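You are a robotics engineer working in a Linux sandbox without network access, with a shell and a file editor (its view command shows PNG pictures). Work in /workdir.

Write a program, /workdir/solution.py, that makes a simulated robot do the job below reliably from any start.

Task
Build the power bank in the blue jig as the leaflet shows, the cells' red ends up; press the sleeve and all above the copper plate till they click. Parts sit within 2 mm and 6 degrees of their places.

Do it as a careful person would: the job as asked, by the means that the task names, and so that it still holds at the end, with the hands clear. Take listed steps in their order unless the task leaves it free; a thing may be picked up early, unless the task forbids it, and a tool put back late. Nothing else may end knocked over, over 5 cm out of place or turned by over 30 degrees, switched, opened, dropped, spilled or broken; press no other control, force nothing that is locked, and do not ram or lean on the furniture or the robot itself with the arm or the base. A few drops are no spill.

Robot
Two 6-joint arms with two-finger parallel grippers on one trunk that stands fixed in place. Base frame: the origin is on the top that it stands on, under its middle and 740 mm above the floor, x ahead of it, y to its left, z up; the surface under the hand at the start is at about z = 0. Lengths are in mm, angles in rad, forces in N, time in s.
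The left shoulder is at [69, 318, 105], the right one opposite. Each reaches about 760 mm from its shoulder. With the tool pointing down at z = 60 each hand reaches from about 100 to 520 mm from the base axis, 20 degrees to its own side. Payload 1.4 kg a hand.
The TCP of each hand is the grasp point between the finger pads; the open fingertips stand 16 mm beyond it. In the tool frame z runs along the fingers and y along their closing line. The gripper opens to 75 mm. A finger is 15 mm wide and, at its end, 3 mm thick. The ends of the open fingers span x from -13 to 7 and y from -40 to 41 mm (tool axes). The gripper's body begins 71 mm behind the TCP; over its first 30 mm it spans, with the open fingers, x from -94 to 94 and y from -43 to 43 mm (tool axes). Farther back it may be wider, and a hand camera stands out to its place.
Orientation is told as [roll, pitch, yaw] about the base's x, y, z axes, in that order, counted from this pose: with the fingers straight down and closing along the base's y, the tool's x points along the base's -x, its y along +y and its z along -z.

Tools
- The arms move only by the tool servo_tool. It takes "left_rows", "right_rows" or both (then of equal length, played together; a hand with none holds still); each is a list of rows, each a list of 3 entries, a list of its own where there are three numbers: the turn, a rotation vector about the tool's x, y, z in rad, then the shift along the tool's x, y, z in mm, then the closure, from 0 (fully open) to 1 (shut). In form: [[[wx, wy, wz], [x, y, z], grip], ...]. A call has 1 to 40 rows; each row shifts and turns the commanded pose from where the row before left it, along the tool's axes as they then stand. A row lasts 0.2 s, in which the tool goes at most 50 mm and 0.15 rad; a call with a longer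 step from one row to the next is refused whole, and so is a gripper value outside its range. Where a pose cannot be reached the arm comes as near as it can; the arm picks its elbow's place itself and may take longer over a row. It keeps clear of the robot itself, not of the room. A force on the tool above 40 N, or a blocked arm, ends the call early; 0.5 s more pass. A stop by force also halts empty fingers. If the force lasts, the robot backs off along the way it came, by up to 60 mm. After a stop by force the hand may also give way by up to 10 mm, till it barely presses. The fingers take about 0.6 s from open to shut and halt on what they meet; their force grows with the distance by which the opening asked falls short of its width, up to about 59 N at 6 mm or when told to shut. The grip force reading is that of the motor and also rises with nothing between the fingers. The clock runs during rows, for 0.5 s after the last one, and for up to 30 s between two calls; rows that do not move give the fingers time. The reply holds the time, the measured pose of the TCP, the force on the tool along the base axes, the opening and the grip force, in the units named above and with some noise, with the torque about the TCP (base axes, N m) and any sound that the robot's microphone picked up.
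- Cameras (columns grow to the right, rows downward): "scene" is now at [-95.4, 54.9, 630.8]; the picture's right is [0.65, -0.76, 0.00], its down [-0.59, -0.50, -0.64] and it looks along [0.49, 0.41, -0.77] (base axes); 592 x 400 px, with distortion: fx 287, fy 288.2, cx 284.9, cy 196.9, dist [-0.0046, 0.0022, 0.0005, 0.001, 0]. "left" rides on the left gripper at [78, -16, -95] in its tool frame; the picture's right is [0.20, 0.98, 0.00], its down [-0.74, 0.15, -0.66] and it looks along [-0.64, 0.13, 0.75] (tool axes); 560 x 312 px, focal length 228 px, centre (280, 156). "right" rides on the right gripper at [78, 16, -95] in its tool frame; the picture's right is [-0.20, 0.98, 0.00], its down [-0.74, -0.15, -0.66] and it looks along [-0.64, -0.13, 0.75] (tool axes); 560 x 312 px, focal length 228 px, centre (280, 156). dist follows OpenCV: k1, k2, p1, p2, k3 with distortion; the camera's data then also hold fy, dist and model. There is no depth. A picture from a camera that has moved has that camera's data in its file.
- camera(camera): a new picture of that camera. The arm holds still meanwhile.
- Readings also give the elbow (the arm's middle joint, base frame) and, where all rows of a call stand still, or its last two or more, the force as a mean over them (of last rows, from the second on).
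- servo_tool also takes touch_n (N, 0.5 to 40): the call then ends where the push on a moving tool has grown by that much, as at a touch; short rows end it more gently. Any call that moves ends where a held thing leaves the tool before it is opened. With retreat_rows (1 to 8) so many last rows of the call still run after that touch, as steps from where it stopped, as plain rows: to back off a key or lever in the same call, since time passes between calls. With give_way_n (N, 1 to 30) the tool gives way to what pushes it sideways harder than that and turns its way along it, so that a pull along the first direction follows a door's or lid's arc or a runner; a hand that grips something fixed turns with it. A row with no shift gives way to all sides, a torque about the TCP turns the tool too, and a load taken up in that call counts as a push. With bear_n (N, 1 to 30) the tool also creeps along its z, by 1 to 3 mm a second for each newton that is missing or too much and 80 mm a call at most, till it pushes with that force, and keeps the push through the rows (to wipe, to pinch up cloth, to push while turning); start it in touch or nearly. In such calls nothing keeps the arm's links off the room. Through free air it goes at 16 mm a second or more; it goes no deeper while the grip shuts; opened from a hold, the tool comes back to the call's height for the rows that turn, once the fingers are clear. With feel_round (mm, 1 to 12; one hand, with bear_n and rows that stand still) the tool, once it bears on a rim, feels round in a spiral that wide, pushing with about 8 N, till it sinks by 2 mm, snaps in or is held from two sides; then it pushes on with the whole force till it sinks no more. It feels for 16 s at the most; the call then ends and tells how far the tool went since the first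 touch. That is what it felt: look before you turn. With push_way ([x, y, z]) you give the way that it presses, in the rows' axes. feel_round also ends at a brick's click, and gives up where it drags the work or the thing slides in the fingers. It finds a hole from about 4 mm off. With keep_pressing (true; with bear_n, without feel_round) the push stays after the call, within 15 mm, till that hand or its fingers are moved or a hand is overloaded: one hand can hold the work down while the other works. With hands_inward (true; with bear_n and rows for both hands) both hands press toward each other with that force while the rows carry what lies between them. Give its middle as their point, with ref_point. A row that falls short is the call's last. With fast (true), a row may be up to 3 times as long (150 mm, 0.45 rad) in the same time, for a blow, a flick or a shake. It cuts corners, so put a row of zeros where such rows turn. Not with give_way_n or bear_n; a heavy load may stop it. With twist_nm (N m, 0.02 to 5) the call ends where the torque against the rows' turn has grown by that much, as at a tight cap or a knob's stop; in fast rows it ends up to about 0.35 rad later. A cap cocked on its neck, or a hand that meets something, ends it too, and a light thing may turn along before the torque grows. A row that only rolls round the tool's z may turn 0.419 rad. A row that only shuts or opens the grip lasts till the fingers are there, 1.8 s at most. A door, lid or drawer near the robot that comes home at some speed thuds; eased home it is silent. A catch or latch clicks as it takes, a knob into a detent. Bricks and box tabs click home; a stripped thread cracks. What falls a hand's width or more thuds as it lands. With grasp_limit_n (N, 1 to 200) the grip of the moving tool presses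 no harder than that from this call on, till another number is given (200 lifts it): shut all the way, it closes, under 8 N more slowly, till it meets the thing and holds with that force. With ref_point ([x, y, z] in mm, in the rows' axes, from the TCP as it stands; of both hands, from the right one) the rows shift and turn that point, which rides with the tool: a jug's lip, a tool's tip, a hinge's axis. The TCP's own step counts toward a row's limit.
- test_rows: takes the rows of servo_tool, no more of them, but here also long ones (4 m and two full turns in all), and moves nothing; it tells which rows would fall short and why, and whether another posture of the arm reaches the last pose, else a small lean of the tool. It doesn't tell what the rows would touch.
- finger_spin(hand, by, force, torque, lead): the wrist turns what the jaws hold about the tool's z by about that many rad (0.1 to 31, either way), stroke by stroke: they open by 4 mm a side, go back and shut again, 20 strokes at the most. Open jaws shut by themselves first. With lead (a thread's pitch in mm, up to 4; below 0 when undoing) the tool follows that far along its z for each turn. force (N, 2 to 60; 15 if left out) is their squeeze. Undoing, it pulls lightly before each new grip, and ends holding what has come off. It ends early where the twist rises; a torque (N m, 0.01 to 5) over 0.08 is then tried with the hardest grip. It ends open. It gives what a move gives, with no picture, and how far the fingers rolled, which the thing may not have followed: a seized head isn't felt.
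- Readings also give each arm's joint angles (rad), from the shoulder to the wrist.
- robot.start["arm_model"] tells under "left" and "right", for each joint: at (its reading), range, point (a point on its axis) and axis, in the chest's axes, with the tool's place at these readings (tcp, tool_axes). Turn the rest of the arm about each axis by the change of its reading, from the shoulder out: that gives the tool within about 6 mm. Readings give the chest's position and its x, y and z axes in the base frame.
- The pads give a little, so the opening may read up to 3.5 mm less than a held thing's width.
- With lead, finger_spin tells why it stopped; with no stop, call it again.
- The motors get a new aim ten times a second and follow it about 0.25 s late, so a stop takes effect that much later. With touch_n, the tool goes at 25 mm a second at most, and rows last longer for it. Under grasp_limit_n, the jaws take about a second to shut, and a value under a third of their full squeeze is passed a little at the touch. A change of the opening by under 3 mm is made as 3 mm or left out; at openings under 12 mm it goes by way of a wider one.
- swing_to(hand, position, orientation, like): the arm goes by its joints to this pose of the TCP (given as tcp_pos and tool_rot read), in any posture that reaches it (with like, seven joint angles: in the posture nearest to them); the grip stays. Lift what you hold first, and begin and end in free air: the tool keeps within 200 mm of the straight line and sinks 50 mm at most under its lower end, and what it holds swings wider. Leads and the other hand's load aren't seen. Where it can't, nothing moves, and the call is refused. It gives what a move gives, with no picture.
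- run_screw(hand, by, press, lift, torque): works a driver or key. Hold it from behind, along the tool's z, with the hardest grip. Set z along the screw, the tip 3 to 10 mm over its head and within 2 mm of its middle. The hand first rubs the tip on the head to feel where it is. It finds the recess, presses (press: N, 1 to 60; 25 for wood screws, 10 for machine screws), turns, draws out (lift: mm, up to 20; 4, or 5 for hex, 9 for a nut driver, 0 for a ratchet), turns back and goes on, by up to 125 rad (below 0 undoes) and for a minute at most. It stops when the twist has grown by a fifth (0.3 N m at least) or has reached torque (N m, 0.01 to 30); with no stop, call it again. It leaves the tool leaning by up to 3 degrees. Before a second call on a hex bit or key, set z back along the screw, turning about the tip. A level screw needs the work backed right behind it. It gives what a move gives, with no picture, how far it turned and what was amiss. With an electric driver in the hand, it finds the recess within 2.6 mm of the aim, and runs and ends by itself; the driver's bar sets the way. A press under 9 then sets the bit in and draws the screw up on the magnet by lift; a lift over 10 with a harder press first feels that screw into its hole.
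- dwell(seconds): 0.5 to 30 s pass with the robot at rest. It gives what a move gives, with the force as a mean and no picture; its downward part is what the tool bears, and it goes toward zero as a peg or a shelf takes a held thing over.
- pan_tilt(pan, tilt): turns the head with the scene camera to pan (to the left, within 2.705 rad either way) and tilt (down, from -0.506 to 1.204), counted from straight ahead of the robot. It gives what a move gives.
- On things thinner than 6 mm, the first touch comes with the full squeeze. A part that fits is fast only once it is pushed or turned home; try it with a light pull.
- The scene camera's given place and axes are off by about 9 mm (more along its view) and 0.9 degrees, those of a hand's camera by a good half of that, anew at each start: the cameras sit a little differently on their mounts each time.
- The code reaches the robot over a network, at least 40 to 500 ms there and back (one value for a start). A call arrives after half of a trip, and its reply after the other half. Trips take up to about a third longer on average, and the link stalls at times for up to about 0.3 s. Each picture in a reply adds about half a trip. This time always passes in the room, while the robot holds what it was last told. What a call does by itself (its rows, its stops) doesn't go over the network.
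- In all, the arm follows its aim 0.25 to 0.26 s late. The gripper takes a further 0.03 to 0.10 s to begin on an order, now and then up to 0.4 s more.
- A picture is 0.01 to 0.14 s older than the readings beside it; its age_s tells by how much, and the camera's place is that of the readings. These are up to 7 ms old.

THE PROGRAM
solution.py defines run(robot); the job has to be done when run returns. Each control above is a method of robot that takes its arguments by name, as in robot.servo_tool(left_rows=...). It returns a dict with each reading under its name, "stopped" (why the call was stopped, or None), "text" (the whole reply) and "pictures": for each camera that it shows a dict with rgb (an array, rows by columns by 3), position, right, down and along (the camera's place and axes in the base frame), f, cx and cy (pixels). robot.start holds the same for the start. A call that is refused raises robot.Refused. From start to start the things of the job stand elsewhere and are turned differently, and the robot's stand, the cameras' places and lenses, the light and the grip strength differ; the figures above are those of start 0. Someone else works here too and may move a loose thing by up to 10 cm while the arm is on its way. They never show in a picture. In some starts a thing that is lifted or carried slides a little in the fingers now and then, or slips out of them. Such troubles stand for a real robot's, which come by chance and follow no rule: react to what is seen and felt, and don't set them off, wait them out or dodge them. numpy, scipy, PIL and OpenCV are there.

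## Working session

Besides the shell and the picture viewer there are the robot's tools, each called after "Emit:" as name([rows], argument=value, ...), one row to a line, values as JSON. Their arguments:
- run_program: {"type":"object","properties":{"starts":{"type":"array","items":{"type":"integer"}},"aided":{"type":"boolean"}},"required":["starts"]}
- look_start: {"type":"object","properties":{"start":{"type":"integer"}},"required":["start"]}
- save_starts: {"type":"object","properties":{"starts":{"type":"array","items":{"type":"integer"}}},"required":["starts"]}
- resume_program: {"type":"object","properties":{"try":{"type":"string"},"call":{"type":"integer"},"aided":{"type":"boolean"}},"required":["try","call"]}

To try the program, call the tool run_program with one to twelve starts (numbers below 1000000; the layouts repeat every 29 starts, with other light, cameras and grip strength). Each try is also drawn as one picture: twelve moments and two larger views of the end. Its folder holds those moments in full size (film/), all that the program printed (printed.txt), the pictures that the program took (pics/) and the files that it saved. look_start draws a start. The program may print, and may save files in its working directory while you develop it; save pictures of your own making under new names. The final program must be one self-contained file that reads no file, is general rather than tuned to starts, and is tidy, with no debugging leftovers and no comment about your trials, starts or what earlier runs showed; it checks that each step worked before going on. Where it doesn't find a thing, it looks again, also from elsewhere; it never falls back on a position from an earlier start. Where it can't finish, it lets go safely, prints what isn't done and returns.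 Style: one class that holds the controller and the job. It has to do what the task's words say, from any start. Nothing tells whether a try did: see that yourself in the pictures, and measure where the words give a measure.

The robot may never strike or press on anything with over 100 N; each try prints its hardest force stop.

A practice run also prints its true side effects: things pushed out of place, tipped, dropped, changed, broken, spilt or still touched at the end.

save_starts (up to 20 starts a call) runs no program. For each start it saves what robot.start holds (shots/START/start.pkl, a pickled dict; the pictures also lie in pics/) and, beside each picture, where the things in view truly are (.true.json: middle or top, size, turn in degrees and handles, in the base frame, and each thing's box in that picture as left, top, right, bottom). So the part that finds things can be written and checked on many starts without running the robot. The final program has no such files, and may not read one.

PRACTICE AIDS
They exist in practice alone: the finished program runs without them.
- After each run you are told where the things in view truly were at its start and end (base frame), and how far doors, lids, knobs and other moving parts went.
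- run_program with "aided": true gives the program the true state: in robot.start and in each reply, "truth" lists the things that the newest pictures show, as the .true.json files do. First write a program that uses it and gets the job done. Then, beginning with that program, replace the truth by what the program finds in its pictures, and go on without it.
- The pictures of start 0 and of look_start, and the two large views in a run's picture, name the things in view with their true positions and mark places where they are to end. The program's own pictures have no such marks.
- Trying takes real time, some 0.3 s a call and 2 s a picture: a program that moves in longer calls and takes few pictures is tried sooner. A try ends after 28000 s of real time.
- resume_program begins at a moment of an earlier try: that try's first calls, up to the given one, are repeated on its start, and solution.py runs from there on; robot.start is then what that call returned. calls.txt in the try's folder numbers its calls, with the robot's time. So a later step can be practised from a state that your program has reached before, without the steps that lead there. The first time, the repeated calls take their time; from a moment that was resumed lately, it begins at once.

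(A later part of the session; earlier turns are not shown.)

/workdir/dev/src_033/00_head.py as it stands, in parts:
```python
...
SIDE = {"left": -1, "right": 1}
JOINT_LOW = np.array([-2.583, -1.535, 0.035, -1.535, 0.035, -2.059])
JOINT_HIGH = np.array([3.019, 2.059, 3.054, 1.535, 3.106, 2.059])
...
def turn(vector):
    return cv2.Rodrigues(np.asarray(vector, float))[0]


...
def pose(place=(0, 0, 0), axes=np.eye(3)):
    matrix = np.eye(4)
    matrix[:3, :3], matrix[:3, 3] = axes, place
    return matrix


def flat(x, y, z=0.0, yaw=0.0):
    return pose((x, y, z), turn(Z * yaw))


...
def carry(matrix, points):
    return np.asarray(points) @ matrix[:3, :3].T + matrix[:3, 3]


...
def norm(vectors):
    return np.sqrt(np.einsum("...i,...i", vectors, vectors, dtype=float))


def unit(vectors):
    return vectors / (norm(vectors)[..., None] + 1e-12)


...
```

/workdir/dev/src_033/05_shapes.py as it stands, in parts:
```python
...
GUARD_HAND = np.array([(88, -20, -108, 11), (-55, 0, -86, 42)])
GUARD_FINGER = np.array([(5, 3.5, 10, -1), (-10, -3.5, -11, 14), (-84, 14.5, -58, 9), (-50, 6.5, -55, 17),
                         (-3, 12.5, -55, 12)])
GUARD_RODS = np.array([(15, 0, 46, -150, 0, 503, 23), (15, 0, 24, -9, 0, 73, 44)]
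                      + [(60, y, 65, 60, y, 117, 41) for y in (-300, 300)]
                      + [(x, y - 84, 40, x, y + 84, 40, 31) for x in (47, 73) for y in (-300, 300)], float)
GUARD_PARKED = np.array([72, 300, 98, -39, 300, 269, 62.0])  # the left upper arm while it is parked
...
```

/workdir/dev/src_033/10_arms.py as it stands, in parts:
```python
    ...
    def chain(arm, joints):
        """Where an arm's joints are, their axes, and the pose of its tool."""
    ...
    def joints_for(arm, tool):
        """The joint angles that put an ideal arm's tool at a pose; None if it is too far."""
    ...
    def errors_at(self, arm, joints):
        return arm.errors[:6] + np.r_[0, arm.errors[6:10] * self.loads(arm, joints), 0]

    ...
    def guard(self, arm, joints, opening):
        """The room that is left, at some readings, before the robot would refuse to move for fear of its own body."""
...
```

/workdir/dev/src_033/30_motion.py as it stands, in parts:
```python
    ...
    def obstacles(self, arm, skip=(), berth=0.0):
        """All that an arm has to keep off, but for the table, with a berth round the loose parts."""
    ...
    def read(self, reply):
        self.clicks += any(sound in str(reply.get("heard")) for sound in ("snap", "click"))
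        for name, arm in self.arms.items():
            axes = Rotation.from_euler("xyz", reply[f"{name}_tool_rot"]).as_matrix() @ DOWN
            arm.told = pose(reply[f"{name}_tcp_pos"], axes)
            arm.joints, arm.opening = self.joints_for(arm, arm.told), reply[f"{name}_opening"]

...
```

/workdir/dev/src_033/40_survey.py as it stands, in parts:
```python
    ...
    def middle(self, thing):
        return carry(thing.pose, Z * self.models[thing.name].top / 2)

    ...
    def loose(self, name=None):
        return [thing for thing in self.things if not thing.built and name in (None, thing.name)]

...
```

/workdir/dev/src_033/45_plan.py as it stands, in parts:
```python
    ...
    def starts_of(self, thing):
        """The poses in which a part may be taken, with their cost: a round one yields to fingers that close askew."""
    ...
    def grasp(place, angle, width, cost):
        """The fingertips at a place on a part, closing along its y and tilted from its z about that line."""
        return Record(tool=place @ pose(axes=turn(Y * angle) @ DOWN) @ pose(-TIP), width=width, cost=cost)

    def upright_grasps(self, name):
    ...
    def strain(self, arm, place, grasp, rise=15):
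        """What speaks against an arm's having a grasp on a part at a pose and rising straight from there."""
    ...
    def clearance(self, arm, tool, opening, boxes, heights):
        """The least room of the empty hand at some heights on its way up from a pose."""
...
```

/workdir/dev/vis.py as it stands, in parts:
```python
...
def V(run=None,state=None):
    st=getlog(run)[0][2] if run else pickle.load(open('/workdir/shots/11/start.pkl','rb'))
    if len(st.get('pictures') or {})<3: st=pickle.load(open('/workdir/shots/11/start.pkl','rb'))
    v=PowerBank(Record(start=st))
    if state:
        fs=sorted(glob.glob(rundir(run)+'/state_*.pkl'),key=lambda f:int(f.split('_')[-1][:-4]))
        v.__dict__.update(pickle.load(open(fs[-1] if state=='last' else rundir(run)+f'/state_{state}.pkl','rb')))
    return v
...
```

View /workdir/runs/034_start150/film.png

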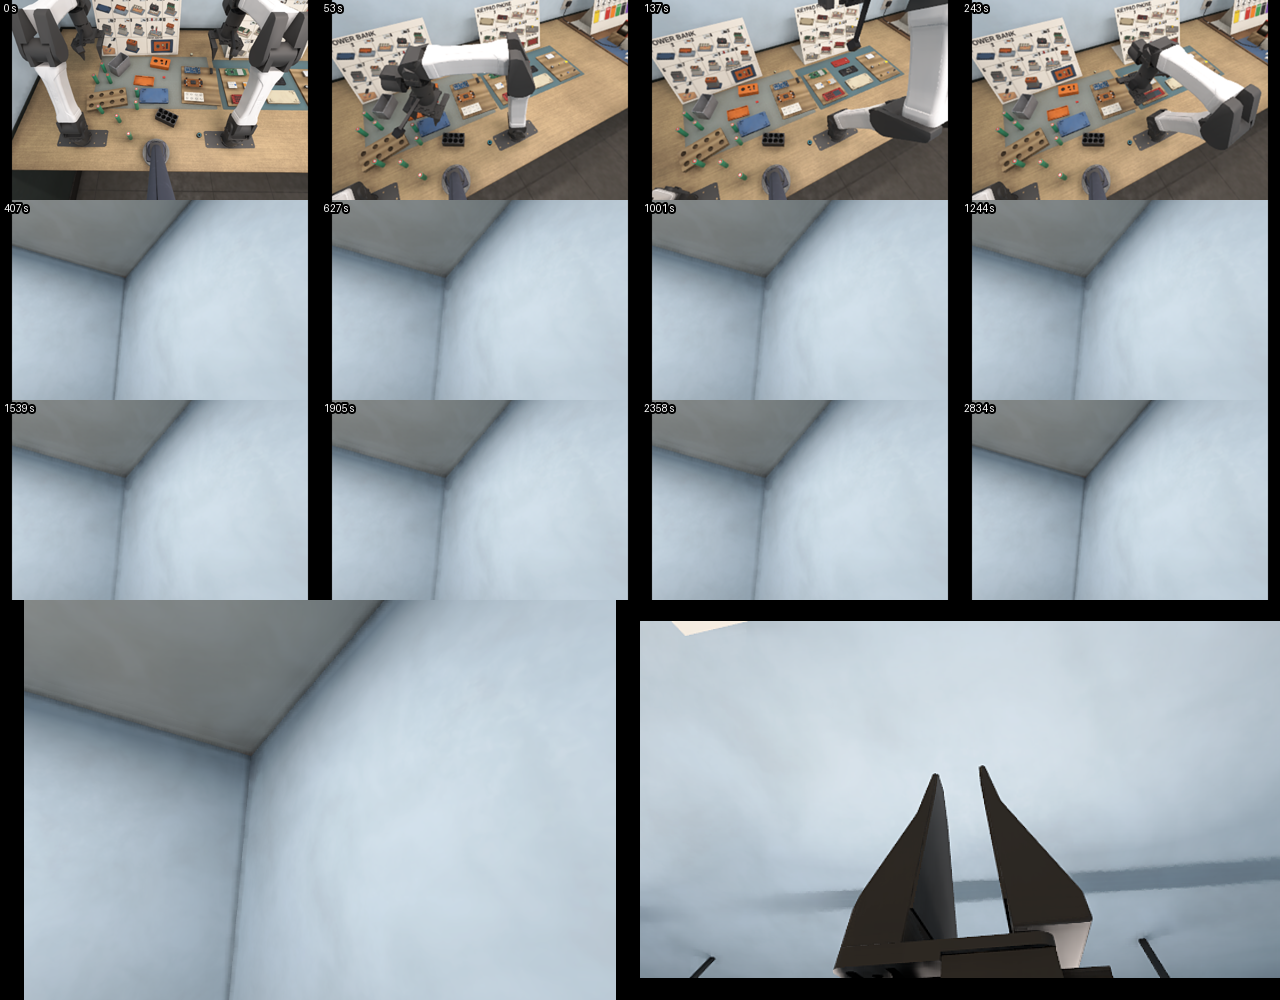

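```bash
cd /workdir && cat src/10_arms.py | sed -n 1,175p; grep -n "GUARD\|MAST\|JOINT_" src/00_head.py src/05_shapes.py | head -20
```

```text
    # ------------------------------------------------------------------ arms

    @staticmethod
    def chain(arm, joints):
        """Where an arm's joints are, their axes, and the pose of its tool."""
        side = SIDE[arm.name]
        place, axes, points, ways = np.array([60.0, -300 * side, 105]), np.eye(3), [], []
        for angle, axis, link in zip(joints - (0, 0, 0, 0, np.pi / 2, 0),
                                     (side * Z, Y, Y, Y, side * X, side * Z), LINKS):
            points.append(place)
            ways.append(axes @ axis)
            axes = axes @ turn(axis * angle)
            place = place + axes @ link
        return np.array(points), np.array(ways), pose(place, axes)

    @staticmethod
    def joints_for(arm, tool):
        """The joint angles that put an ideal arm's tool at a pose; None if it is too far."""
        side = SIDE[arm.name]
        wrist = tool[:3, 3] - tool[:3, :3] @ LINKS[5] - (60, -300 * side, 105)
        heading = np.arctan2(wrist[1], wrist[0])
        axes = turn(-Z * heading) @ tool[:3, :3]
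        pitch = np.arctan2(axes[0, 2], axes[2, 2]) % (2 * np.pi)
        out, up = norm(wrist[:2]) - 20 - 74 * np.sin(pitch), wrist[2] - 74 * np.cos(pitch)
        upper, fore = norm(LINKS[1:3])
        cosine = (out ** 2 + up ** 2 - upper ** 2 - fore ** 2) / (2 * upper * fore)
        if abs(cosine) > 1:
            return None
        bend = np.arccos(cosine)
        shoulder = np.arctan2(out, up) - np.arctan2(fore * np.sin(bend), upper + fore * cosine)
        elbow = bend + np.arctan2(60, 245)
        return np.array([side * heading, shoulder, elbow, pitch - shoulder - elbow,
                         np.pi / 2 - side * np.arcsin(axes[1, 2]), side * np.arctan2(axes[1, 0], axes[1, 1])])

    def loads(self, arm, joints):
        """The levers, in dm, with which the hand's weight pulls on the second to fifth joint."""
        points, ways, tool = self.chain(arm, joints)
        return (np.cross(carry(tool, (-19, 0, -100)) - points, -Z) * ways).sum(1)[1:5] / 100

    def errors_at(self, arm, joints):
        return arm.errors[:6] + np.r_[0, arm.errors[6:10] * self.loads(arm, joints), 0]

    def true_chain(self, arm, joints):
        """The joints' places and axes and the tool's pose as they truly are at these readings."""
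        points, ways, tool = self.chain(arm, joints + self.errors_at(arm, joints))
        return points + arm.errors[10:13], ways, pose(arm.errors[10:13]) @ tool

    def tool_at(self, arm, joints):
        return self.true_chain(arm, joints)[2]

    def guard(self, arm, joints, opening):
        """The room that is left, at some readings, before the robot would refuse to move for fear of its own body."""
        points, ways, tool = self.chain(arm, joints)
        side, finger = SIDE[arm.name], GUARD_FINGER + (0, opening / 2, 0, 0)
        hand = np.vstack([GUARD_HAND * (1, -side, 1, 1), finger, finger * (1, -1, 1, 1)])
        motor = points[4] - 45 * side * ways[4]
        centres, radii = np.vstack([points[3:5], motor, carry(tool, hand[:, :3])]), np.r_[45, 35, 52, hand[:, 3]]
        along = unit(points[2] - points[1])
        inward = np.cross(ways[1], along)
        upper = np.r_[points[1] - 10 * inward - 3 * along, points[1] - 36 * inward + 200 * along, 57]
        rods = np.vstack([upper, GUARD_RODS, GUARD_PARKED * (1, side, 1, 1, side, 1, 1)])
        starts, ends, girths = np.split(rods[:, None], (3, 6), 2)
        shares = np.clip(((centres - starts) * (ends - starts)).sum(2) / norm(ends - starts) ** 2, 0, 1)
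        rooms = norm(centres - starts - shares[..., None] * (ends - starts)) - radii - girths[..., 0]
        wrist_out = (points[4] - points[0]) @ np.cross(ways[1], Z)
        return min(rooms.min(), wrist_out - 25)

    def reach(self, arm, tool, margin=0.05, opening=None):
        """The readings at which the tool truly has this pose; None beyond the joints' range or too near the body."""
        true = self.joints_for(arm, pose(-arm.errors[10:13]) @ tool)
        if true is None or (true < JOINT_LOW).any() or (true > JOINT_HIGH).any():
            return None
        joints = true - self.errors_at(arm, true - arm.errors[:6])
        within = min((joints - JOINT_LOW).min(), (JOINT_HIGH - joints).min()) > margin
        return joints if within and self.guard(arm, joints, opening or arm.opening) > 3.5 + 200 * margin else None

    @staticmethod
    def mount_of(arm):
        return nudge(arm.mount, arm.errors[13:])

    def place_view(self, view):
        """Gives a hand camera's view its pose by what is now known of the arm's errors."""
        arm = self.arms[view.camera]
        view.tool = self.tool_at(arm, view.joints)
        view.pose = view.tool @ self.mount_of(arm)

    def levers(self, arm, joints, origin):
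        """The twist about an origin that each of the arm's errors gives to what its camera sees."""
        points, ways, tool = self.true_chain(arm, joints)
        by_joint = np.c_[ways, np.cross(ways, origin - points)]
        axes, eye = tool[:3, :3].T, carry(tool, self.mount_of(arm)[:3, 3])
        return np.vstack([by_joint, by_joint[1:5] * self.loads(arm, joints)[:, None], np.eye(6)[3:],
                          np.c_[axes, np.cross(axes, origin - eye)], np.c_[np.zeros((3, 3)), axes]]).T

    def play_in(self, arm, joints, origin):
        """The covariance of what no calibration explains, as a twist about an origin."""
        levers = self.levers(arm, joints, origin)[:, :6] * JOINT_PLAY
        return levers @ levers.T + spread(0.1, 0.1, 0.3, 0.3)

    def doubt_in(self, view, thing):
        """The covariance of the twist from where a view should show a thing to where it does."""
        arm, origin = self.arms[view.camera], thing.pose[:3, 3]
        slopes, columns = self.levers(arm, view.joints, origin), arm.slot + np.arange(ERRORS)
        if thing.slot:
            slopes, columns = np.c_[slopes, -np.eye(6)[:, 2:]], np.r_[columns, thing.slot + np.arange(4)]
        own = spread(thing.wobble, 0.3, 0.3, 0.1) if thing.slot or thing.free < 1 else spread(thing.wobble, 5 + 4 * thing.wobble, 10 if thing.built else 2.5, thing.loft)
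        return slopes @ self.doubt[np.ix_(columns, columns)] @ slopes.T + self.play_in(arm, view.joints, origin) + own

    def note(self, view, thing, found):
        """Keeps a fit of a thing at rest, or with None of the fingers, for the calibration."""
        doubt = np.linalg.inv(found.weight + np.linalg.inv(spread(30, 100, 100, 100)))
        doubt += spread(max(thing.wobble, 0.2), 0.2, 0.2, 0.2) if thing else spread(0.3, 0.3, 0.3, 0.5)
        if not view.seen:
            self.sightings.append(Record(arm=self.arms[view.camera], joints=view.joints, seen=view.seen))
        view.seen.append(Record(thing=thing, local=inverse(view.pose) @ found.pose, weight=np.linalg.inv(doubt),
                                trust=1.0))

    def equations(self, sighting):
        """One picture's share of the normal equations, with the arm's play in it taken out."""
        arm = sighting.arm
        tool = self.tool_at(arm, sighting.joints)
        camera, levers = tool @ self.mount_of(arm), self.levers(arm, sighting.joints, tool[:3, 3])
        count = len(sighting.seen)
        slopes, misses = np.zeros((count, 6, 6 + ERRORS + 4 * count)), np.zeros((count, 6))
        columns = list(arm.slot + np.arange(ERRORS))
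        for index, seen in enumerate(sighting.seen):
            place, shift = camera @ seen.local, np.eye(6)
            shift[3:, :3] = np.cross(place[:3, 3] - tool[:3, 3], np.eye(3))
            if seen.thing:
                slopes[index, :, :6 + ERRORS] = np.c_[shift, shift @ levers]
                slopes[index, 2:, 6 + ERRORS + 4 * index:][:, :4] = -np.eye(4)
            else:
                slopes[index, :, ERRORS:6 + ERRORS] = shift @ levers[:, -6:]
            misses[index] = gap(place, seen.thing.pose if seen.thing else tool)
            columns += list((seen.thing.slot if seen.thing else 0) + np.arange(4))
        weights = np.array([seen.weight for seen in sighting.seen])
        weighed = slopes.transpose(0, 2, 1) @ weights * np.array([seen.trust for seen in sighting.seen])[:, None, None]
        normal, pull = (weighed @ slopes).sum(0), (weighed @ misses[..., None]).sum(0)[:, 0]
        play = np.linalg.inv(normal[:6, :6] + np.linalg.inv(self.play_in(arm, sighting.joints, tool[:3, 3])))
        for seen, rest, weight in zip(sighting.seen, misses - slopes[..., :6] @ play @ pull[:6], weights):
            seen.misfit = rest @ weight @ rest
        return (np.array(columns), normal[6:, 6:] - normal[6:, :6] @ play @ normal[:6, 6:],
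                pull[6:] - normal[6:, :6] @ play @ pull[:6])

    def calibrate(self, rounds=2):
        """Finds the arms' errors and the things' places that best explain all sightings."""
        for sighting in self.sightings:
            sighting.seen[:] = [seen for seen in sighting.seen if not seen.thing or seen.thing.proof >= 0]
        self.sightings = [sighting for sighting in self.sightings if sighting.seen]
        all_seen = [seen for sighting in self.sightings for seen in sighting.seen]
        things = list({seen.thing.number: seen.thing for seen in all_seen if seen.thing}.values())
        for thing in self.things:
            thing.slot = None
        for index, thing in enumerate(things):
            thing.slot = 2 * ERRORS + 4 * index
        prior = np.r_[ERROR_SPREAD, ERROR_SPREAD, np.ravel([(thing.free / 100, thing.free, thing.free, thing.loft) for thing in things])] ** -2.0
        back = inverse(self.jig.pose)
        for number in range(rounds):
            normal = np.diag(prior)
            pull = prior * np.r_[np.ravel([ERROR_MEAN - arm.errors for arm in self.arms.values()]),
                                 np.ravel([(0, 0, 0, thing.level - thing.pose[2, 3]) for thing in things])]
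            for columns, own_normal, own_pull in map(self.equations, self.sightings):
                np.add.at(normal, np.ix_(columns, columns), own_normal)
                np.add.at(pull, columns, own_pull)
            self.doubt = np.linalg.inv(normal)
            step = self.doubt @ pull
            for arm in self.arms.values():
                arm.errors = arm.errors + step[arm.slot:][:ERRORS]
            for thing in things:
                thing.pose = nudge(thing.pose, np.r_[0, 0, step[thing.slot:][:4]])
            for seen in all_seen if number else []:
                seen.trust = 1 / (1 + seen.misfit / 15)
        for thing in self.stack[1:]:
            thing.pose = self.jig.pose @ back @ thing.pose

src/00_head.py:18:JOINT_LOW = np.array([-2.583, -1.535, 0.035, -1.535, 0.035, -2.059])
src/00_head.py:19:JOINT_HIGH = np.array([3.019, 2.059, 3.054, 1.535, 3.106, 2.059])
src/00_head.py:27:JOINT_PLAY = np.radians([0.11, 0.08, 0.08, 0.1, 0.1, 0.1])
src/05_shapes.py:47:GUARD_HAND = np.array([(88, -20, -108, 11), (-55, 0, -86, 42)])
src/05_shapes.py:48:GUARD_FINGER = np.array([(5, 3.5, 10, -1), (-10, -3.5, -11, 14), (-84, 14.5, -58, 9), (-50, 6.5, -55, 17),
src/05_shapes.py:50:GUARD_RODS = np.array([(15, 0, 46, -150, 0, 503, 23), (15, 0, 24, -9, 0, 73, 44)]
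src/05_shapes.py:53:GUARD_PARKED = np.array([72, 300, 98, -39, 300, 269, 62.0])  # the left upper arm while it is parked
```

```bash
cd /workdir && sed -n 1,140p src/30_motion.py
```

```text
    # ------------------------------------------------------------------ room

    @staticmethod
    def boxes_of(layers):
        """A shape as boxes: pose, half sizes, corner radius. A wide hollow leaves four walls."""
        hollow = [k for k in layers if k.kind == "hole" and k.length > 60 and k.low > 0]
        solids = [k for k in layers if k.kind == "solid"]
        for hole in hollow:
            body = solids.pop(0)
            end, side = (body.length - hole.length) / 2, (body.width - hole.width) / 2
            solids += [block("", end, body.width, 0, body.high, x) for x, _ in mirrored((body.length - end) / 2, 0)]
            solids += [block("", body.length, side, 0, body.high, 0, y) for _, y in mirrored(0, (body.width - side) / 2)]
        return [(pose((k.x, k.y, (k.low + k.high) / 2)), np.array([k.length, k.width, k.high - k.low]) / 2, k.corner)
                for k in solids]

    @staticmethod
    def rod(start, end, radius):
        along = unit(end - start)
        across = unit(np.cross(along, (0.1, 0.9, 0.4)))
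        place = pose((start + end) / 2, np.c_[across, np.cross(along, across), along])
        return place, np.array([radius, radius, norm(end - start) / 2 + radius]), radius

    def body_of(self, arm):
        """Boxes round an arm while it is parked."""
        points, _, tool = self.true_chain(arm, PARK)
        return [self.rod(points[k], points[k + 1], 48) for k in (1, 2, 3)] + [
            (tool @ pose((-20, 0, -135)), np.array([75, 75, 75]), 20),
            (tool @ pose((75, 0, -100)), np.array([25, 35, 25]), 0),
            (tool @ pose((-25, 0, -25)), np.array([35, 55, 42]), 0)]

    def fixtures(self, arm):
        """Boxes for the mast, the arms' posts, the other arm, the wall and the leaflets."""
        boxes = [self.rod(rod[:3], rod[3:6], rod[6] - 3) for rod in GUARD_RODS[:2]]
        boxes += [(pose((0, 0, 8)), (55, 55, 14), 55)] + self.walls
        for other in self.arms.values():
            boxes += [(pose(other.base + Z * 22), (38, 38, 22), 38), (pose(other.base + Z * 100), (52, 52, 58), 45)]
            boxes += [] if other is arm else self.body_of(other)
        return boxes

    @staticmethod
    def boxes(boxes):
        places, halves, corners = (np.array(column, float) for column in zip(*boxes))
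        return Record(backs=np.linalg.inv(places), halves=halves, corners=corners)

    def obstacles(self, arm, skip=(), berth=0.0):
        """All that an arm has to keep off, but for the table, with a berth round the loose parts."""
        boxes = self.fixtures(arm)
        for thing in self.things:
            more = 0.0 if thing.built else berth
            boxes += [(thing.pose @ place, half + more, corner + more)
                      for place, half, corner in self.models[thing.name].boxes if thing not in skip]
        return self.boxes(boxes)

    @staticmethod
    def measure(boxes, points, chosen=slice(None)):
        """The signed distance of each point (columns) from each box (rows)."""
        backs, corners = boxes.backs[chosen], boxes.corners[chosen, None]
        beyond = np.abs(points @ backs[:, :3, :3].transpose(0, 2, 1) + backs[:, None, :3, 3]) - boxes.halves[chosen, None]
        long, wide, high = beyond[..., 0] + corners, beyond[..., 1] + corners, beyond[..., 2]
        side = np.hypot(np.maximum(long, 0), np.maximum(wide, 0)) + np.minimum(np.maximum(long, wide), 0) - corners
        return np.hypot(np.maximum(side, 0), np.maximum(high, 0)) + np.minimum(np.maximum(side, high), 0)

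    def distances(self, boxes, balls):
        """How near the balls (rows of centre and radius) come to each box; 99 for those out of range."""
        coarse = balls[(balls[:, 3] > 0) | (np.arange(len(balls)) % 12 == 0)]
        near = (self.measure(boxes, coarse[:, :3]) - coarse[:, 3]).min(1) < 70
        distances = np.full(len(near), 99.0)
        distances[near] = (self.measure(boxes, balls[:, :3], near) - balls[:, 3]).min(1)
        return distances

    @staticmethod
    def finger_points():
        """Points on one finger's skin, densest at the tip."""
        points = []
        for level in (17, 14, 10, 5, 0, -5, -11, -18, -27, -36, HEEL[1], -58, -69):
            front, back, inner, outer = (np.interp(1 - level, -FINGER[:, 0], FINGER[:, k]) for k in range(1, 5))
            back = HEEL[0] if level <= HEEL[1] else back
            count = int((front - back) / (3.5 + (17 - level) / 7)) + 2
            points += [(x, y, level) for x in np.linspace(front, back, count) for y in (inner, outer)]
        return np.array(points)

    def balls_of(self, arm, joints, opening, load=None):
        """Balls that cover the forearm, the hand and its load, which is a name and a pose in the tool."""
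        points, ways, tool = self.true_chain(arm, joints)
        finger = self.skin + Y * opening / 2
        local = [finger, finger * (1, -1, 1)] + ([carry(load[1], self.models[load[0]].skin)] if load else [])
        fine = carry(tool, np.vstack(local))
        corner = points[3] - turn(ways[2] * np.arctan2(60, 245)) @ unit(points[3] - points[2]) * 245
        links = np.vstack([points[2], np.linspace(corner, points[3], 6)])
        wrist = points[4] + np.outer((-45, 0, 45), SIDE[arm.name] * ways[4])
        return np.vstack([np.c_[links, np.full(7, 45)], np.c_[wrist, (50, 38, 38)],
                          np.c_[carry(tool, PALM[:, :3]), PALM[:, 3]], np.c_[fine, np.zeros(len(fine))]])

    def rooms(self, arm, joints, boxes, floor=0.0):
        """The clearances of an arm, with its fingers and load as they are, at other readings."""
        balls = self.balls_of(arm, joints, arm.opening, arm.held)
        allowed = 3 * (self.guard(arm, joints, arm.opening) - 3)
        return np.r_[self.distances(boxes, balls), (balls[:, 2] - balls[:, 3]).min() - floor, allowed]

    def room(self, arm, joints, boxes, floor=0.0):
        return self.rooms(arm, joints, boxes, floor).min()

    def slop(self, arm):
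        """How far the fingertips may be from where the calibration puts them."""
        levers = self.levers(arm, arm.joints, self.tool_at(arm, arm.joints)[:3, 3])[3:, :13]
        return 2 * np.trace(levers @ self.doubt[arm.slot:, arm.slot:][:13, :13] @ levers.T) ** 0.5

    def lifted(self, arm, tool, height, opening=None):
        """The tool's pose higher up, leaning and shifting as far as it must; None if there is no such pose."""
        outward = (tool[:3, 3] - arm.base) * (1, 1, 0)
        lean, shift = (0.04, -1.5) if norm(outward) > 190 else (0.025, 2.5)
        ways = [np.r_[np.cross(unit(outward), Z) * lean, shift * unit(outward)], np.r_[0, 0, 0, 2, 0, 0]]
        leaned = (nudge(raised(tool, height), k * way) for k in range(max(8, int(height / 1.5))) for way in ways[:1 + (k > 0)])
        return next((place for place in leaned if self.reach(arm, place, 0.01, opening) is not None), None)

    def lowest(self, arm, joints):
        balls = self.balls_of(arm, joints, arm.opening, arm.held)
        return (balls[:, 2] - balls[:, 3]).min()

    def climb(self, arm, joints, height):
        """Readings that raise the hand till all of it and of its load is above a height, as far as it can."""
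        path, tool = [joints], self.tool_at(arm, joints)
        while (missing := height - self.lowest(arm, path[-1])) >= 1 and len(path) < 25:
            tool = self.lifted(arm, tool, min(missing, 12))
            if tool is None:
                break
            path.append(self.reach(arm, tool, 0.01))
        return path

    @staticmethod
    def line(start, end):
        """Readings evenly spaced from one posture to another, the first left out."""
        count = int(np.abs((end - start) * (1, 1, 0.8, 0.6, 0.5, 0.5)).max() / 0.015) + 1
        return list(np.linspace(start, end, count + 1)[1:])

    def thin(self, arm, path, step):
        """As few readings of a path as keep each row under a step; the first is left out."""
        tools = [self.chain(arm, joints)[2] for joints in path]
        kept, last = [], tools[0]
        for joints, tool, following in zip(path[1:], tools[1:], tools[2:]):
```

```bash
cd /workdir && grep -n "MARK 545" runs/034_start150/log.txt | cut -c1-80; awk '/MARK 545/{f=1} f' runs/034_start150/log.txt | grep -v PIC | cut -c1-170 | head -20; awk '/MARK 545/{f=1} f' runs/034_start150/log.txt | grep -v PIC | cut -c1-170 | tail -32 | head -16; cat > /tmp/p1.py <<'E'
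exec(open('/workdir/dev/vis.py').read())
v=V('034_start150','545')
th=v.loose('indicator')[0]; print(th.pose.round(2), v.middle(th))
for t in v.things:
    if not t.built: print(t.name, v.middle(t).round())
for arm in v.arms.values():
    print(arm.name, arm.errors[:6].round(3), arm.errors[10:13].round(1))
    boxes=v.obstacles(arm)
    for g in v.upright_grasps('indicator'):
        t=g.tool;til=np.degrees(np.arctan2(t[0,2]+t[1,2],-t[2,2]))
        row=''
        for c,pl in v.starts_of(th):
            if c: continue
            tool=pl@g.tool
            true=v.joints_for(arm,pose(-arm.errors[10:13])@tool)
            if true is None: row+='  far';continue
            bad=np.flatnonzero((true<JOINT_LOW)|(true>JOINT_HIGH))
            j=true-v.errors_at(arm,true-arm.errors[:6])
            bad=np.flatnonzero((true<JOINT_LOW)|(true>JOINT_HIGH)|(j<JOINT_LOW+.03)|(j>JOINT_HIGH-.03))
            if len(bad): row+='   j%d'%(bad[0]+1);continue
            gd=v.guard(arm,j,31)
            if gd<9.5: row+=' g%3.0f'%gd;continue
            s=v.strain(arm,pl,g)
            if s==np.inf: row+='   up';continue
            row+=' %4.0f'%v.clearance(arm,tool,31,boxes,(2.5,10,25,55,85))
        print('%4.0f'%til,row)
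E
python /tmp/p1.py
```

```text
1266:== MARK 545 built torch cpu 144 wall 1473 rss 325
== MARK 545 built torch cpu 144 wall 1473 rss 325
SHIFT indicator [  75.55 -178.65    2.23] None
explore right 94.35 200.88 ['indicator'] []
  sight tray 78 0.8 1.0 0.79 0.36 [0.09 1.29 1.31 1.23]
  guess indicator [(0.61, array([  76., -178.,    1.]), 1.0), (0.53, array([  74., -175.,   11.]), -1.0)]
  NEW indicator 110 0.37 [  74.78 -178.13    6.5 ] 1.0 []
  end indicator 0.73 0 0.34
  guess indicator [(0.6, array([  76., -178.,    1.]), 1.0), (0.59, array([  75., -176.,   11.]), -1.0)]
  end indicator 0.86 0 0.32
explore right 135.89 126.68 ['indicator'] [('indicator', 0.37)]
  sight indicator 110 0.66 1.0 0.66 1.0 [11.64  0.59 -0.18  0.83]
SHIFT indicator [  75.13 -178.55    1.48] None
explore right 113.24 242.59 ['indicator'] []
  sight jig 1 0.73 0.97 0.7 0.65 [-0.12  0.16  2.58  2.28]
  sight foot 3 0.83 1.0 0.83 0.42 [0.17 1.46 1.06 0.24]
  guess indicator [(0.75, array([  75., -176.,   11.]), -1.0), (0.65, array([  76., -177.,    1.]), 1.0)]
  end indicator 0.92 0 0.29
  guess indicator [(0.02, array([224., -30.,   6.]), 0.6)]
  guess indicator [(0.09, array([234.,  22.,  12.]), -0.0), (0.02, array([226.,  16.,   9.]), 0.8)]
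  guess indicator [(0.75, array([  75., -176.,   11.]), -1.0), (0.62, array([  74., -176.,   -2.]), 1.0)]
  guess indicator []
Traceback (most recent call last):
  File "solution.py", line 2490, in run
    job.build()
    ~~~~~~~~~^^
  File "solution.py", line 2424, in build
    while len(self.stack) <= len(steps) and self.mount(*steps[len(self.stack) - 1]):
                                            ~~~~~~~~~~^^^^^^^^^^^^^^^^^^^^^^^^^^^^^
  File "solution.py", line 2479, in <lambda>
    PowerBank.mount = lambda self, *a: len(self.stack) <= globals().get('UPTO', 99) and _mount(self, *a)
                                                                                        ~~~~~~^^^^^^^^^^
  File "solution.py", line 2398, in mount
    things = self.at_hand(name)
  File "solution.py", line 2342, in at_hand
    self.explore([name])
    ~~~~~~~~~~~~^^^^^^^^
[[   1.     -0.03    0.     75.55]
 [   0.03    1.      0.   -178.65]
 [   0.      0.      1.      2.23]
 [   0.      0.      0.      1.  ]] [  75.55 -178.65    8.23]
top cap [456. -22.  11.]
indicator [  76. -179.    8.]
port cover [ 400. -279.   19.]
left [-0.   -0.01 -0.01  0.06 -0.03  0.04] [15.8  5.2 -3.9]
   0  g-37 g-33 g-29   j6   j6   j6   j6   j6   j6   j6 g-33 g-36 g-47 g-59   j4  far  far  far  far  far  far  far   j4 g-39
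   8  g-36 g-34   j6   j6   j6   j6   j6   j6   j6   j6   j6 g-36 g-41 g-44 g-47 g-48 g-47 g-46 g-43 g-41 g-43 g-31 g-34 g-36
  -8  g-35 g-30 g-26   j6   j6   j6   j6   j6   j6   j6 g-30 g-35 g-43  far  far  far  far  far  far  far  far  far  far   j4
  16  g-35 g-38   j4   j4  far  far  far  far   j4   j4   j4 g-32 g-30 g-33 g-34 g-34 g-33 g-31 g-28 g-30 g-32 g-30 g-29 g-32
 -16  g-31 g-27 g-22   j6   j6   j6   j6   j6   j6   j6 g-26 g-32 g-38  far  far  far  far  far  far  far  far  far  far  far
  24  g-46   j4  far  far  far  far  far  far  far  far  far   j4 g-33 g-34 g-33 g-31 g-28 g-25 g-23 g-25 g-27 g-29 g-29 g-36
 -24  g-28 g-23 g-18   j6   j6   j6   j6   j6   j6   j6 g-23 g-29 g-35  far  far  far  far  far  far  far  far  far  far  far
  32  g-46  far  far  far  far  far  far  far  far  far  far  far g-36 g-34 g-31 g-28 g-24 g-20 g-18 g-20 g-23 g-26 g-29 g-32
 -32  g-24 g-19 g-15   j6   j6   j6   j6   j6   j6   j6 g-22 g-25   j4  far  far  far  far  far  far  far  far  far  far  far
right [ 0.01 -0.    0.01 -0.04  0.04 -0.02] [-5.3  3.6  5. ]
   0  g-19 g-16 g-12 g -8 g -6 g-22 g-36 g-32 g-13 g-14 g-19 g-23 g-27 g-30 g-31   j6   j6   j6   j6   j6   j6 g-26 g-25 g-23
   8  g-22 g-19 g-16 g-13 g-10 g-33 g-54 g-39 g-13 g-17 g-21 g-25 g-28 g-29   j6   j6   j6   j6   j6   j6   j6   j6 g-26 g-25
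  -8  g-16 g-12 g -8 g -4 g -2 g -8 g-19 g-19 g -8 g-13 g-17 g-21 g-26 g-30 g-32 g-45   j6   j6   j6   j6 g-35 g-27 g-24 g-20
  16  g-25 g-23 g-20 g-17 g-14 g-36 g-64 g-38 g-17 g-20 g-23 g-26 g-27   j6   j6   j6   j6   j6   j6   j6   j6   j6 g-26 g-26
 -16  g-13 g -8 g -4 g -1 g  2 g  4 g -3 g -6 g -5 g-11 g-16 g-20 g-25 g-29 g-32 g-50   j6   j6   j6 g-58 g-36 g-26 g-22 g-17
  24  g-27 g-26 g-24 g-21 g-18 g-31 g-47 g-28 g-19 g-22 g-24 g-25   j6   j6   j6   j6   j6   j6   j6   j6   j6   j6   j6 g-27
 -24  g -9 g -4 g -2 g  1 g  4 g  7 g  6 g -6 g-22 g-12 g-15 g-20 g-23 g-28 g-32 g-48 g-69   j4 g-69 g-56 g-32 g-25 g-20 g-14
  32  g-28 g-29 g-28 g-25 g-23 g-21 g-32 g-20 g-22 g-24 g-25 g-24   j6   j6   j6   j6   j6   j6   j6   j6   j6   j6   j6   j6
 -32  g -6 g -3 g -1 g  1 g  4 g  8 g  5 g-28 g-43 g-24 g-14 g-20 g-23 g-26 g-30 g-43   j1   j4 g-58 g-47 g-27 g-23 g-17 g-11
```

```bash
cd /workdir && sed -n 44,54p src/05_shapes.py; grep -n "^PARK\|^PALM\|^HEEL\|^TIP\|^LINKS" -A1 src/*.py | cut -c1-200; cat > /tmp/p2.py <<'E'
exec(open('/workdir/dev/vis.py').read())
v=V('034_start150','545')
th=v.loose('indicator')[0]
def guard2(self, arm, joints, opening):
        points, ways, tool = self.chain(arm, joints)
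        side, finger = SIDE[arm.name], GUARD_FINGER + (0, opening / 2, 0, 0)
        hand = np.vstack([GUARD_HAND * (1, -side, 1, 1), finger, finger * (1, -1, 1, 1)])
        motor = points[4] - 45 * side * ways[4]
        centres, radii = np.vstack([points[3:5], motor, carry(tool, hand[:, :3])]), np.r_[45, 35, 52, hand[:, 3]]
        along = unit(points[2] - points[1])
        inward = np.cross(ways[1], along)
        upper = np.r_[points[1] - 10 * inward - 3 * along, points[1] - 36 * inward + 200 * along, 57]
        rods = np.vstack([upper, GUARD_RODS, GUARD_PARKED * (1, side, 1, 1, side, 1, 1)])
        starts, ends, girths = np.split(rods[:, None], (3, 6), 2)
        shares = np.clip(((centres - starts) * (ends - starts)).sum(2) / norm(ends - starts) ** 2, 0, 1)
        rooms = norm(centres - starts - shares[..., None] * (ends - starts)) - radii - girths[..., 0]
        wrist_out = (points[4] - points[0]) @ np.cross(ways[1], Z)
        o=np.argsort(rooms.ravel())[:3]
        return [(np.unravel_index(k,rooms.shape)[0].item(),np.unravel_index(k,rooms.shape)[1].item(),round(rooms.ravel()[k])) for k in o], round(wrist_out-25)
for arm in v.arms.values():
    boxes=v.obstacles(arm);out=[]
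    for til in (-56,-48,-40,-32,-24,-16,0,16,32,48):
      a=np.radians(til);g=v.grasp(flat(0,0,4.5)@pose(Z*6*abs(np.sin(a))),a,20,0)
      for roll in (0,-.21,.21,-.35,.35):
        best=None
        for k in range(48):
            half=Z*6
            tool=flat(*th.pose[:3,3],k*np.pi/24)@pose(half,turn(X*roll))@pose(-half)@g.tool
            true=v.joints_for(arm,pose(-arm.errors[10:13])@tool)
            if true is None: continue
            j=true-v.errors_at(arm,true-arm.errors[:6])
            if ((true<JOINT_LOW)|(true>JOINT_HIGH)|(j<JOINT_LOW+.03)|(j>JOINT_HIGH-.03)).any(): continue
            gd=v.guard(arm,j,31)
            if best is None or gd>best[0]: best=(gd,k,j,tool)
        if best and best[0]>(-12 if arm.name=='left' else 5): print(arm.name,til,roll,round(best[0]),best[1],guard2(v,arm,best[2],31),best[2].round(2),'clear %.0f'%v.clearance(arm,best[3],31,boxes,(2.5,10,25,55,85)))
E
python /tmp/p2.py
```

```text
# What the robot keeps apart by itself: balls in the left hand, balls in a finger from its pad's plane,
# and rods (two ends and a radius) for the mast, the arms' posts and their feet.
GUARD_HAND = np.array([(88, -20, -108, 11), (-55, 0, -86, 42)])
GUARD_FINGER = np.array([(5, 3.5, 10, -1), (-10, -3.5, -11, 14), (-84, 14.5, -58, 9), (-50, 6.5, -55, 17),
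                         (-3, 12.5, -55, 12)])
GUARD_RODS = np.array([(15, 0, 46, -150, 0, 503, 23), (15, 0, 24, -9, 0, 73, 44)]
                      + [(60, y, 65, 60, y, 117, 41) for y in (-300, 300)]
                      + [(x, y - 84, 40, x, y + 84, 40, 31) for x in (47, 73) for y in (-300, 300)], float)
GUARD_PARKED = np.array([72, 300, 98, -39, 300, 269, 62.0])  # the left upper arm while it is parked

src/00_head.py:20:LINKS = np.array([[20, 0, 0], [0, 0, 264], [-60, 0, 245], [0, 0, 74], [0, 0, 0], [44, 0, 166.35]])
src/00_head.py-21-# An arm's errors: six joint offsets, four joints' sag under the hand, the whole arm's shift,
--
src/00_head.py:28:PARK = np.array([0, -0.45, 1.05, 1.3, 1.57, 0])
src/00_head.py-29-CRUISE = 80  # above every loose thing
--
src/05_shapes.py:38:HEEL = (-94, -46)  # back x and z of a finger's carriage
src/05_shapes.py:39:TIP = np.array([1.0, 0, 17])  # midway between the fingertips
src/05_shapes.py-40-# Balls that cover the rest of the hand: centre in the tool frame and radius.
src/05_shapes.py:41:PALM = np.array([(x, y, -88, 20) for x in (-74, -42, -10) for y in (-42, -14, 14, 42)]
src/05_shapes.py-42-                + [(78, -14, -95, 19), (78, 14, -95, 19), (40, 0, -110, 22), (0, 0, -120, 25),
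left -56 0 -3 36 ([(5, 11, -3), (7, 6, -3), (2, 3, -1)], 334) [ 1.57  0.3   2.19 -0.4   1.6  -0.03] clear -99
left -56 -0.21 -4 36 ([(7, 6, -4), (5, 11, -2), (7, 11, -1)], 335) [ 1.49  0.32  2.19 -0.42  1.41  0.09] clear -99
left -56 0.21 -2 35 ([(7, 6, -2), (5, 11, -2), (7, 5, -1)], 331) [ 1.61  0.3   2.21 -0.44  1.64 -0.26] clear -99
left -56 -0.35 -3 36 ([(7, 6, -3), (7, 11, -2), (5, 10, -1)], 337) [ 1.44  0.34  2.19 -0.45  1.29  0.18] clear -99
left -56 0.35 -3 35 ([(1, 0, -3), (5, 11, -1), (7, 5, -1)], 330) [ 1.67  0.32  2.23 -0.49  1.76 -0.35] clear -99
left -48 0 -8 36 ([(5, 11, -8), (7, 6, -8), (7, 11, -3)], 355) [ 1.57  0.34  2.03 -0.13  1.6  -0.03] clear -99
left -48 -0.21 -7 37 ([(5, 11, -7), (7, 6, -6), (7, 11, -5)], 352) [ 1.52  0.33  2.05 -0.17  1.52  0.18] clear -99
left -48 0.21 -7 35 ([(7, 6, -7), (5, 11, -7), (7, 5, -3)], 352) [ 1.63  0.33  2.05 -0.17  1.68 -0.24] clear -99
left -48 -0.35 -6 37 ([(7, 11, -6), (7, 6, -6), (5, 11, -4)], 351) [ 1.47  0.34  2.07 -0.22  1.39  0.25] clear -99
left -48 0.35 -5 34 ([(7, 6, -5), (7, 5, -5), (5, 11, -4)], 345) [ 1.64  0.32  2.1  -0.25  1.69 -0.42] clear -99
left -40 -0.21 -11 37 ([(5, 11, -11), (7, 6, -11), (7, 11, -10)], 375) [1.51 0.39 1.88 0.08 1.49 0.15] clear -99
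left -40 0.21 -12 35 ([(5, 11, -12), (7, 6, -11), (5, 6, -5)], 375) [ 1.64  0.39  1.88  0.08  1.72 -0.22] clear -99
left -40 -0.35 -9 39 ([(5, 11, -9), (7, 11, -9), (5, 10, -9)], 363) [ 1.52  0.36  1.97 -0.02  1.56  0.44] clear -99
left -40 0.35 -9 34 ([(7, 6, -9), (5, 11, -9), (7, 5, -6)], 367) [ 1.67  0.38  1.94 -0.    1.75 -0.39] clear -99
left 32 0.35 -12 5 ([(7, 11, -12), (7, 10, -6), (7, 6, -2)], 437) [1.28 0.86 1.2  1.12 0.95 1.96] clear -99
left 48 0 -12 3 ([(7, 10, -12), (7, 11, -11), (5, 10, 1)], 426) [1.22 0.82 1.42 0.79 0.76 1.6 ] clear -99
left 48 0.21 -8 4 ([(7, 10, -8), (7, 11, -8), (7, 6, 5)], 424) [1.22 0.83 1.4  0.85 0.74 1.79] clear -99
left 48 0.35 -6 5 ([(7, 10, -6), (7, 11, -5), (7, 6, 5)], 414) [1.22 0.8  1.48 0.79 0.7  1.99] clear -99
right 16 0.35 6 12 ([(5, 5, 6), (7, 6, 6), (7, 5, 7)], 200) [ 1.21  0.09  2.3   1.17  1.32 -0.42] clear 1
right 32 0 9 11 ([(7, 10, 9), (5, 5, 10), (7, 11, 12)], 230) [1.41 0.3  2.18 1.26 1.55 0.01] clear 5
right 32 0.21 10 10 ([(7, 10, 10), (5, 5, 12), (7, 11, 13)], 230) [ 1.23  0.31  2.17  1.27  1.39 -0.15] clear 3
right 32 0.35 12 10 ([(7, 5, 12), (7, 10, 12), (5, 5, 12)], 232) [ 1.16  0.34  2.17  1.28  1.32 -0.28] clear 1
right 48 0 10 10 ([(7, 10, 10), (5, 5, 16), (7, 11, 17)], 262) [1.34 0.58 2.02 1.42 1.51 0.05] clear -99
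right 48 -0.21 7 10 ([(7, 10, 7), (2, 2, 10), (7, 11, 16)], 263) [1.4  0.59 2.01 1.43 1.6  0.25] clear -99
right 48 0.21 12 11 ([(5, 5, 12), (7, 5, 13), (7, 10, 14)], 263) [ 1.35  0.59  2.01  1.43  1.46 -0.19] clear -99
right 48 -0.35 5 9 ([(7, 10, 5), (7, 11, 16), (2, 2, 18)], 265) [1.37 0.62 1.99 1.45 1.61 0.42] clear -99
right 48 0.35 14 10 ([(7, 10, 14), (7, 5, 14), (5, 5, 16)], 262) [ 1.23  0.61  2.01  1.44  1.36 -0.29] clear -99
```

```bash
cd /workdir && awk '/built top cap/{f=1} f' runs/034_start156/log.txt | grep -v "PIC\|stack\|rub [0-9]" | cut -c1-150 | head -75; cat tools/tr.py | head -20
```

```text
== MARK 651 built top cap cpu 144 wall 1774 rss 248
PLAN port cover right 8.22 [ 383.91 -274.37   14.13] [ 0.  0. -1.] 30
  sight port cover 75 0.84 1.0 0.84 1.0 [ 0.33 -2.53  0.05 -0.7 ]
  spot port cover 0.84 1.0 [-0.01  0.26  0.27 -1.93  0.1  -0.54]
  spot port cover 0.77 1.0 [-0.02  0.28  0.35 -2.14  0.06 -0.75]
  land [-0.38  0.76  0.5 ]
   #660 r n=1 {'grasp_limit_n': 55} pos [380.0, -274.0, 32.6] F [-1.4, 0.3, -0.3] op 11.3  
  load port cover 0.73 19 [-0.08 -2.21 -0.51 -0.75 -0.02 -0.25] wide 0.74 20 [-0.08 -3.83 -0.85 -1.77 -0.25  1.2 ]
  load port cover 0.7 22 [-0.03 -1.68 -0.76 -0.54  0.17 -0.52] wide 0.69 22 [-0.04 -1.99 -0.77 -0.38  0.22 -0.76]
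== MARK 665 aimed port cover cpu 146 wall 1797 rss 248
    touch [-0.3   1.88 -0.79 -1.21]
  down 3.0 4.3
  load port cover 0.59 23 [ 0.01 -1.4  -0.68 -0.46  0.29 -0.56] wide 0.58 23 [ 0.03 -1.54 -0.73  0.15  0.47 -1.56]
  tug [ 1.87 -4.47  4.61]
  AGAIN port cover
  load port cover 0.72 23 [ 0.07 -1.39 -0.55 -0.43  0.3  -0.58] wide 0.72 23 [ 0.04 -1.17 -0.5   0.3   0.5  -1.67]
== MARK 677 aimed port cover cpu 147 wall 1861 rss 249
  load port cover 0.75 23 [-0.09 -1.76 -0.7  -0.48  0.28 -0.63] wide 0.73 23 [-0.12 -1.75 -0.66  0.07  0.42 -1.46]
    dab [-1.27  1.4 ] [-0.39  1.84 -1.44]
  load port cover 0.74 23 [-0.02 -1.62 -0.7  -0.44  0.27 -0.53] wide 0.73 23 [-0.03 -1.72 -0.7  -0.03  0.4  -1.17]
    dab [-1.06  1.37] [-1.09  1.66 -1.74]
  load port cover 0.79 23 [-0.08 -1.4  -0.61 -0.49  0.26 -0.55] wide 0.76 23 [-0.1  -1.34 -0.6   0.03  0.4  -1.32]
    dab [-0.32  0.65] [ 0.23 -0.09 -1.75]
  load port cover 0.8 23 [-0.09 -1.29 -0.6  -0.49  0.26 -0.54] wide 0.75 23 [-0.1  -1.03 -0.54  0.09  0.4  -1.37]
    dab [0.57 0.56] [ 0.62  0.4  -1.74]
  load port cover 0.74 23 [-0.09 -1.34 -0.64 -0.48  0.28 -0.55] wide 0.75 23 [-0.12 -1.29 -0.64  0.12  0.44 -1.47]
    dab [1.06 0.17] [ 2.33 -0.2  -1.66]
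  load port cover 0.64 24 [ 0.16 -2.23 -0.89 -0.31  0.22 -0.46] wide 0.63 24 [ 0.16 -2.99 -0.95 -0.35  0.2  -0.4 ]
    dab [1.39 0.83] [ 2.51  1.42 -1.41]
  load port cover 0.62 23 [-0.1  -1.34 -0.62 -0.47  0.24 -0.52] wide 0.6 23 [-0.06 -0.99 -0.62  0.14  0.42 -1.48]
    dab [-0.    0.61] [-0.9   1.83 -1.54]
  load port cover 0.75 23 [-0.08 -1.18 -0.61 -0.49  0.26 -0.53] wide 0.74 23 [-0.07 -1.06 -0.55  0.08  0.41 -1.38]
    dab [-0.82  0.78] [-1.69  0.92 -1.52]
    touch [-0.31 -1.69  0.92 -1.52]
  down 3.0 4.05
  load port cover 0.55 23 [ 0.01 -1.6  -0.79 -0.47  0.29 -0.55] wide 0.56 23 [ 0.01 -1.68 -0.76 -0.11  0.36 -1.06]
  tug [ 1.51 -4.44  4.62]
  AGAIN port cover
  load port cover 0.65 23 [ 0.03 -1.53 -0.57 -0.47  0.25 -0.58] wide 0.7 24 [ 0.14  1.37 -0.05  1.88  1.18 -3.83]
== MARK 705 aimed port cover cpu 152 wall 1970 rss 249
    touch [ 0.09 -0.29 -1.71 -1.03]
  down 3.0 4.14
  load port cover 0.79 23 [-0.07 -1.12 -0.71 -0.46  0.26 -0.63] wide 0.79 23 [-0.05 -0.44 -0.65  0.64  0.54 -2.23]
  tug [-4.76  6.82  5.24]
  AGAIN port cover
  load port cover 0.76 22 [-0.07 -1.76 -0.55 -0.48  0.19 -0.51] wide 0.76 22 [-0.12 -2.15 -0.57 -0.3   0.24 -0.81]
== MARK 717 aimed port cover cpu 153 wall 2031 rss 250
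  load port cover 0.71 23 [ 0.07 -1.61 -0.63 -0.51  0.24 -0.59] wide 0.71 23 [ 0.04 -1.46 -0.59  0.04  0.39 -1.41]
    dab [-0.67  0.47] [-0.16 -0.68 -1.25]
  load port cover 0.61 23 [-0.02 -1.21 -0.52 -0.49  0.23 -0.54] wide 0.58 23 [-0.02 -1.1  -0.54  0.1   0.4  -1.41]
    dab [-1.74  0.76] [-2.39  1.13 -1.29]
  load port cover 0.78 23 [-0.07 -1.45 -0.65 -0.51  0.24 -0.56] wide 0.75 23 [-0.09 -1.41 -0.62  0.    0.37 -1.33]
    dab [-1.61  1.54] [-2.    1.65 -1.26]
  load port cover 0.74 23 [-0.12 -1.34 -0.59 -0.49  0.26 -0.56] wide 0.72 23 [-0.09 -1.15 -0.53  0.1   0.41 -1.41]
    dab [-1.92  1.01] [-1.21  2.35 -1.24]
  load port cover 0.79 23 [-0.08 -1.3  -0.55 -0.48  0.23 -0.55] wide 0.75 23 [-0.09 -1.06 -0.52  0.14  0.4  -1.44]
    dab [-0.93  1.01] [-0.49  1.02 -1.37]
  load port cover 0.8 23 [-0.08 -1.38 -0.52 -0.51  0.24 -0.56] wide 0.78 23 [-0.1  -1.31 -0.51  0.04  0.39 -1.39]
    dab [-0.14  0.67] [ 1.11  0.1  -1.47]
  load port cover 0.6 24 [-0.   -1.37 -0.64 -0.46  0.22 -0.54] wide 0.63 27 [-0.06  3.13 -0.36  0.52  0.6  -2.97]
    dab [-0.2   0.01] [ 0.51 -0.   -1.46]
  load port cover 0.64 24 [ 0.1  -2.17 -0.83 -0.33  0.22 -0.46] wide 0.64 26 [-0.01  3.08 -0.37  0.43  0.61 -2.83]
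    dab [-0.36  0.56] [-0.68  0.33 -1.17]
    touch [ 0.22 -0.68  0.33 -1.17]
  down 3.0 4.01
  load port cover 0.74 23 [ 0.04 -1.59 -0.65 -0.46  0.3  -0.6 ] wide 0.75 23 [ 0.02 -1.41 -0.61  0.19  0.47 -1.55]
  tug [ 3.79 -4.58  4.57]
  AGAIN port cover
  load port cover 0.72 23 [ 0.09 -1.37 -0.56 -0.44  0.35 -0.59] wide 0.71 23 [ 0.13 -1.12 -0.49  0.31  0.55 -1.68]
== MARK 745 aimed port cover cpu 157 wall 2135 rss 250
    touch [-0.17  2.25 -1.32 -1.15]
  down 3.0 4.41
  load port cover 0.6 23 [ 0.13 -1.44 -0.77 -0.44  0.25 -0.45] wide 0.66 23 [ 0.13 -1.93 -0.81 -0.27  0.31 -0.8 ]
  tug [ 0.55 -4.58  4.55]
  AGAIN port cover
"""tr.py RUN a b name...: truth of things along calls (only when changed)"""
import pickle,sys,glob,re
d=glob.glob('/workdir/runs/'+sys.argv[1]+'*')[0];L=pickle.load(open(d+'/log.pkl','rb'));a,b=int(sys.argv[2]),int(sys.argv[3]);last=None
m=re.search(r'CALL0=(\d+)',open(d+'/log.txt').read()[:200]);c0=int(m.group(1)) if m else 0
for i,(n,kw,r) in enumerate(L):
    if not a<=i+c0<=b: continue
    s=' | '.join('%s %s z%s t%s y%s'%(t['name'].split()[-1],[int(x) for x in t['centre'][:2]],[int(x) for x in t['foot_top_z']],t['tilt'],t.get('yaw')) for k in sys.argv[4:] for t in r.get('truth') or [] if k in t['name']).replace(', ',',').replace('.0','')
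    if s!=last: print(i+c0,n[:5],len(kw.get('left_rows',kw.get('right_rows',[]))),s,r.get('heard') or '')
    last=s
```

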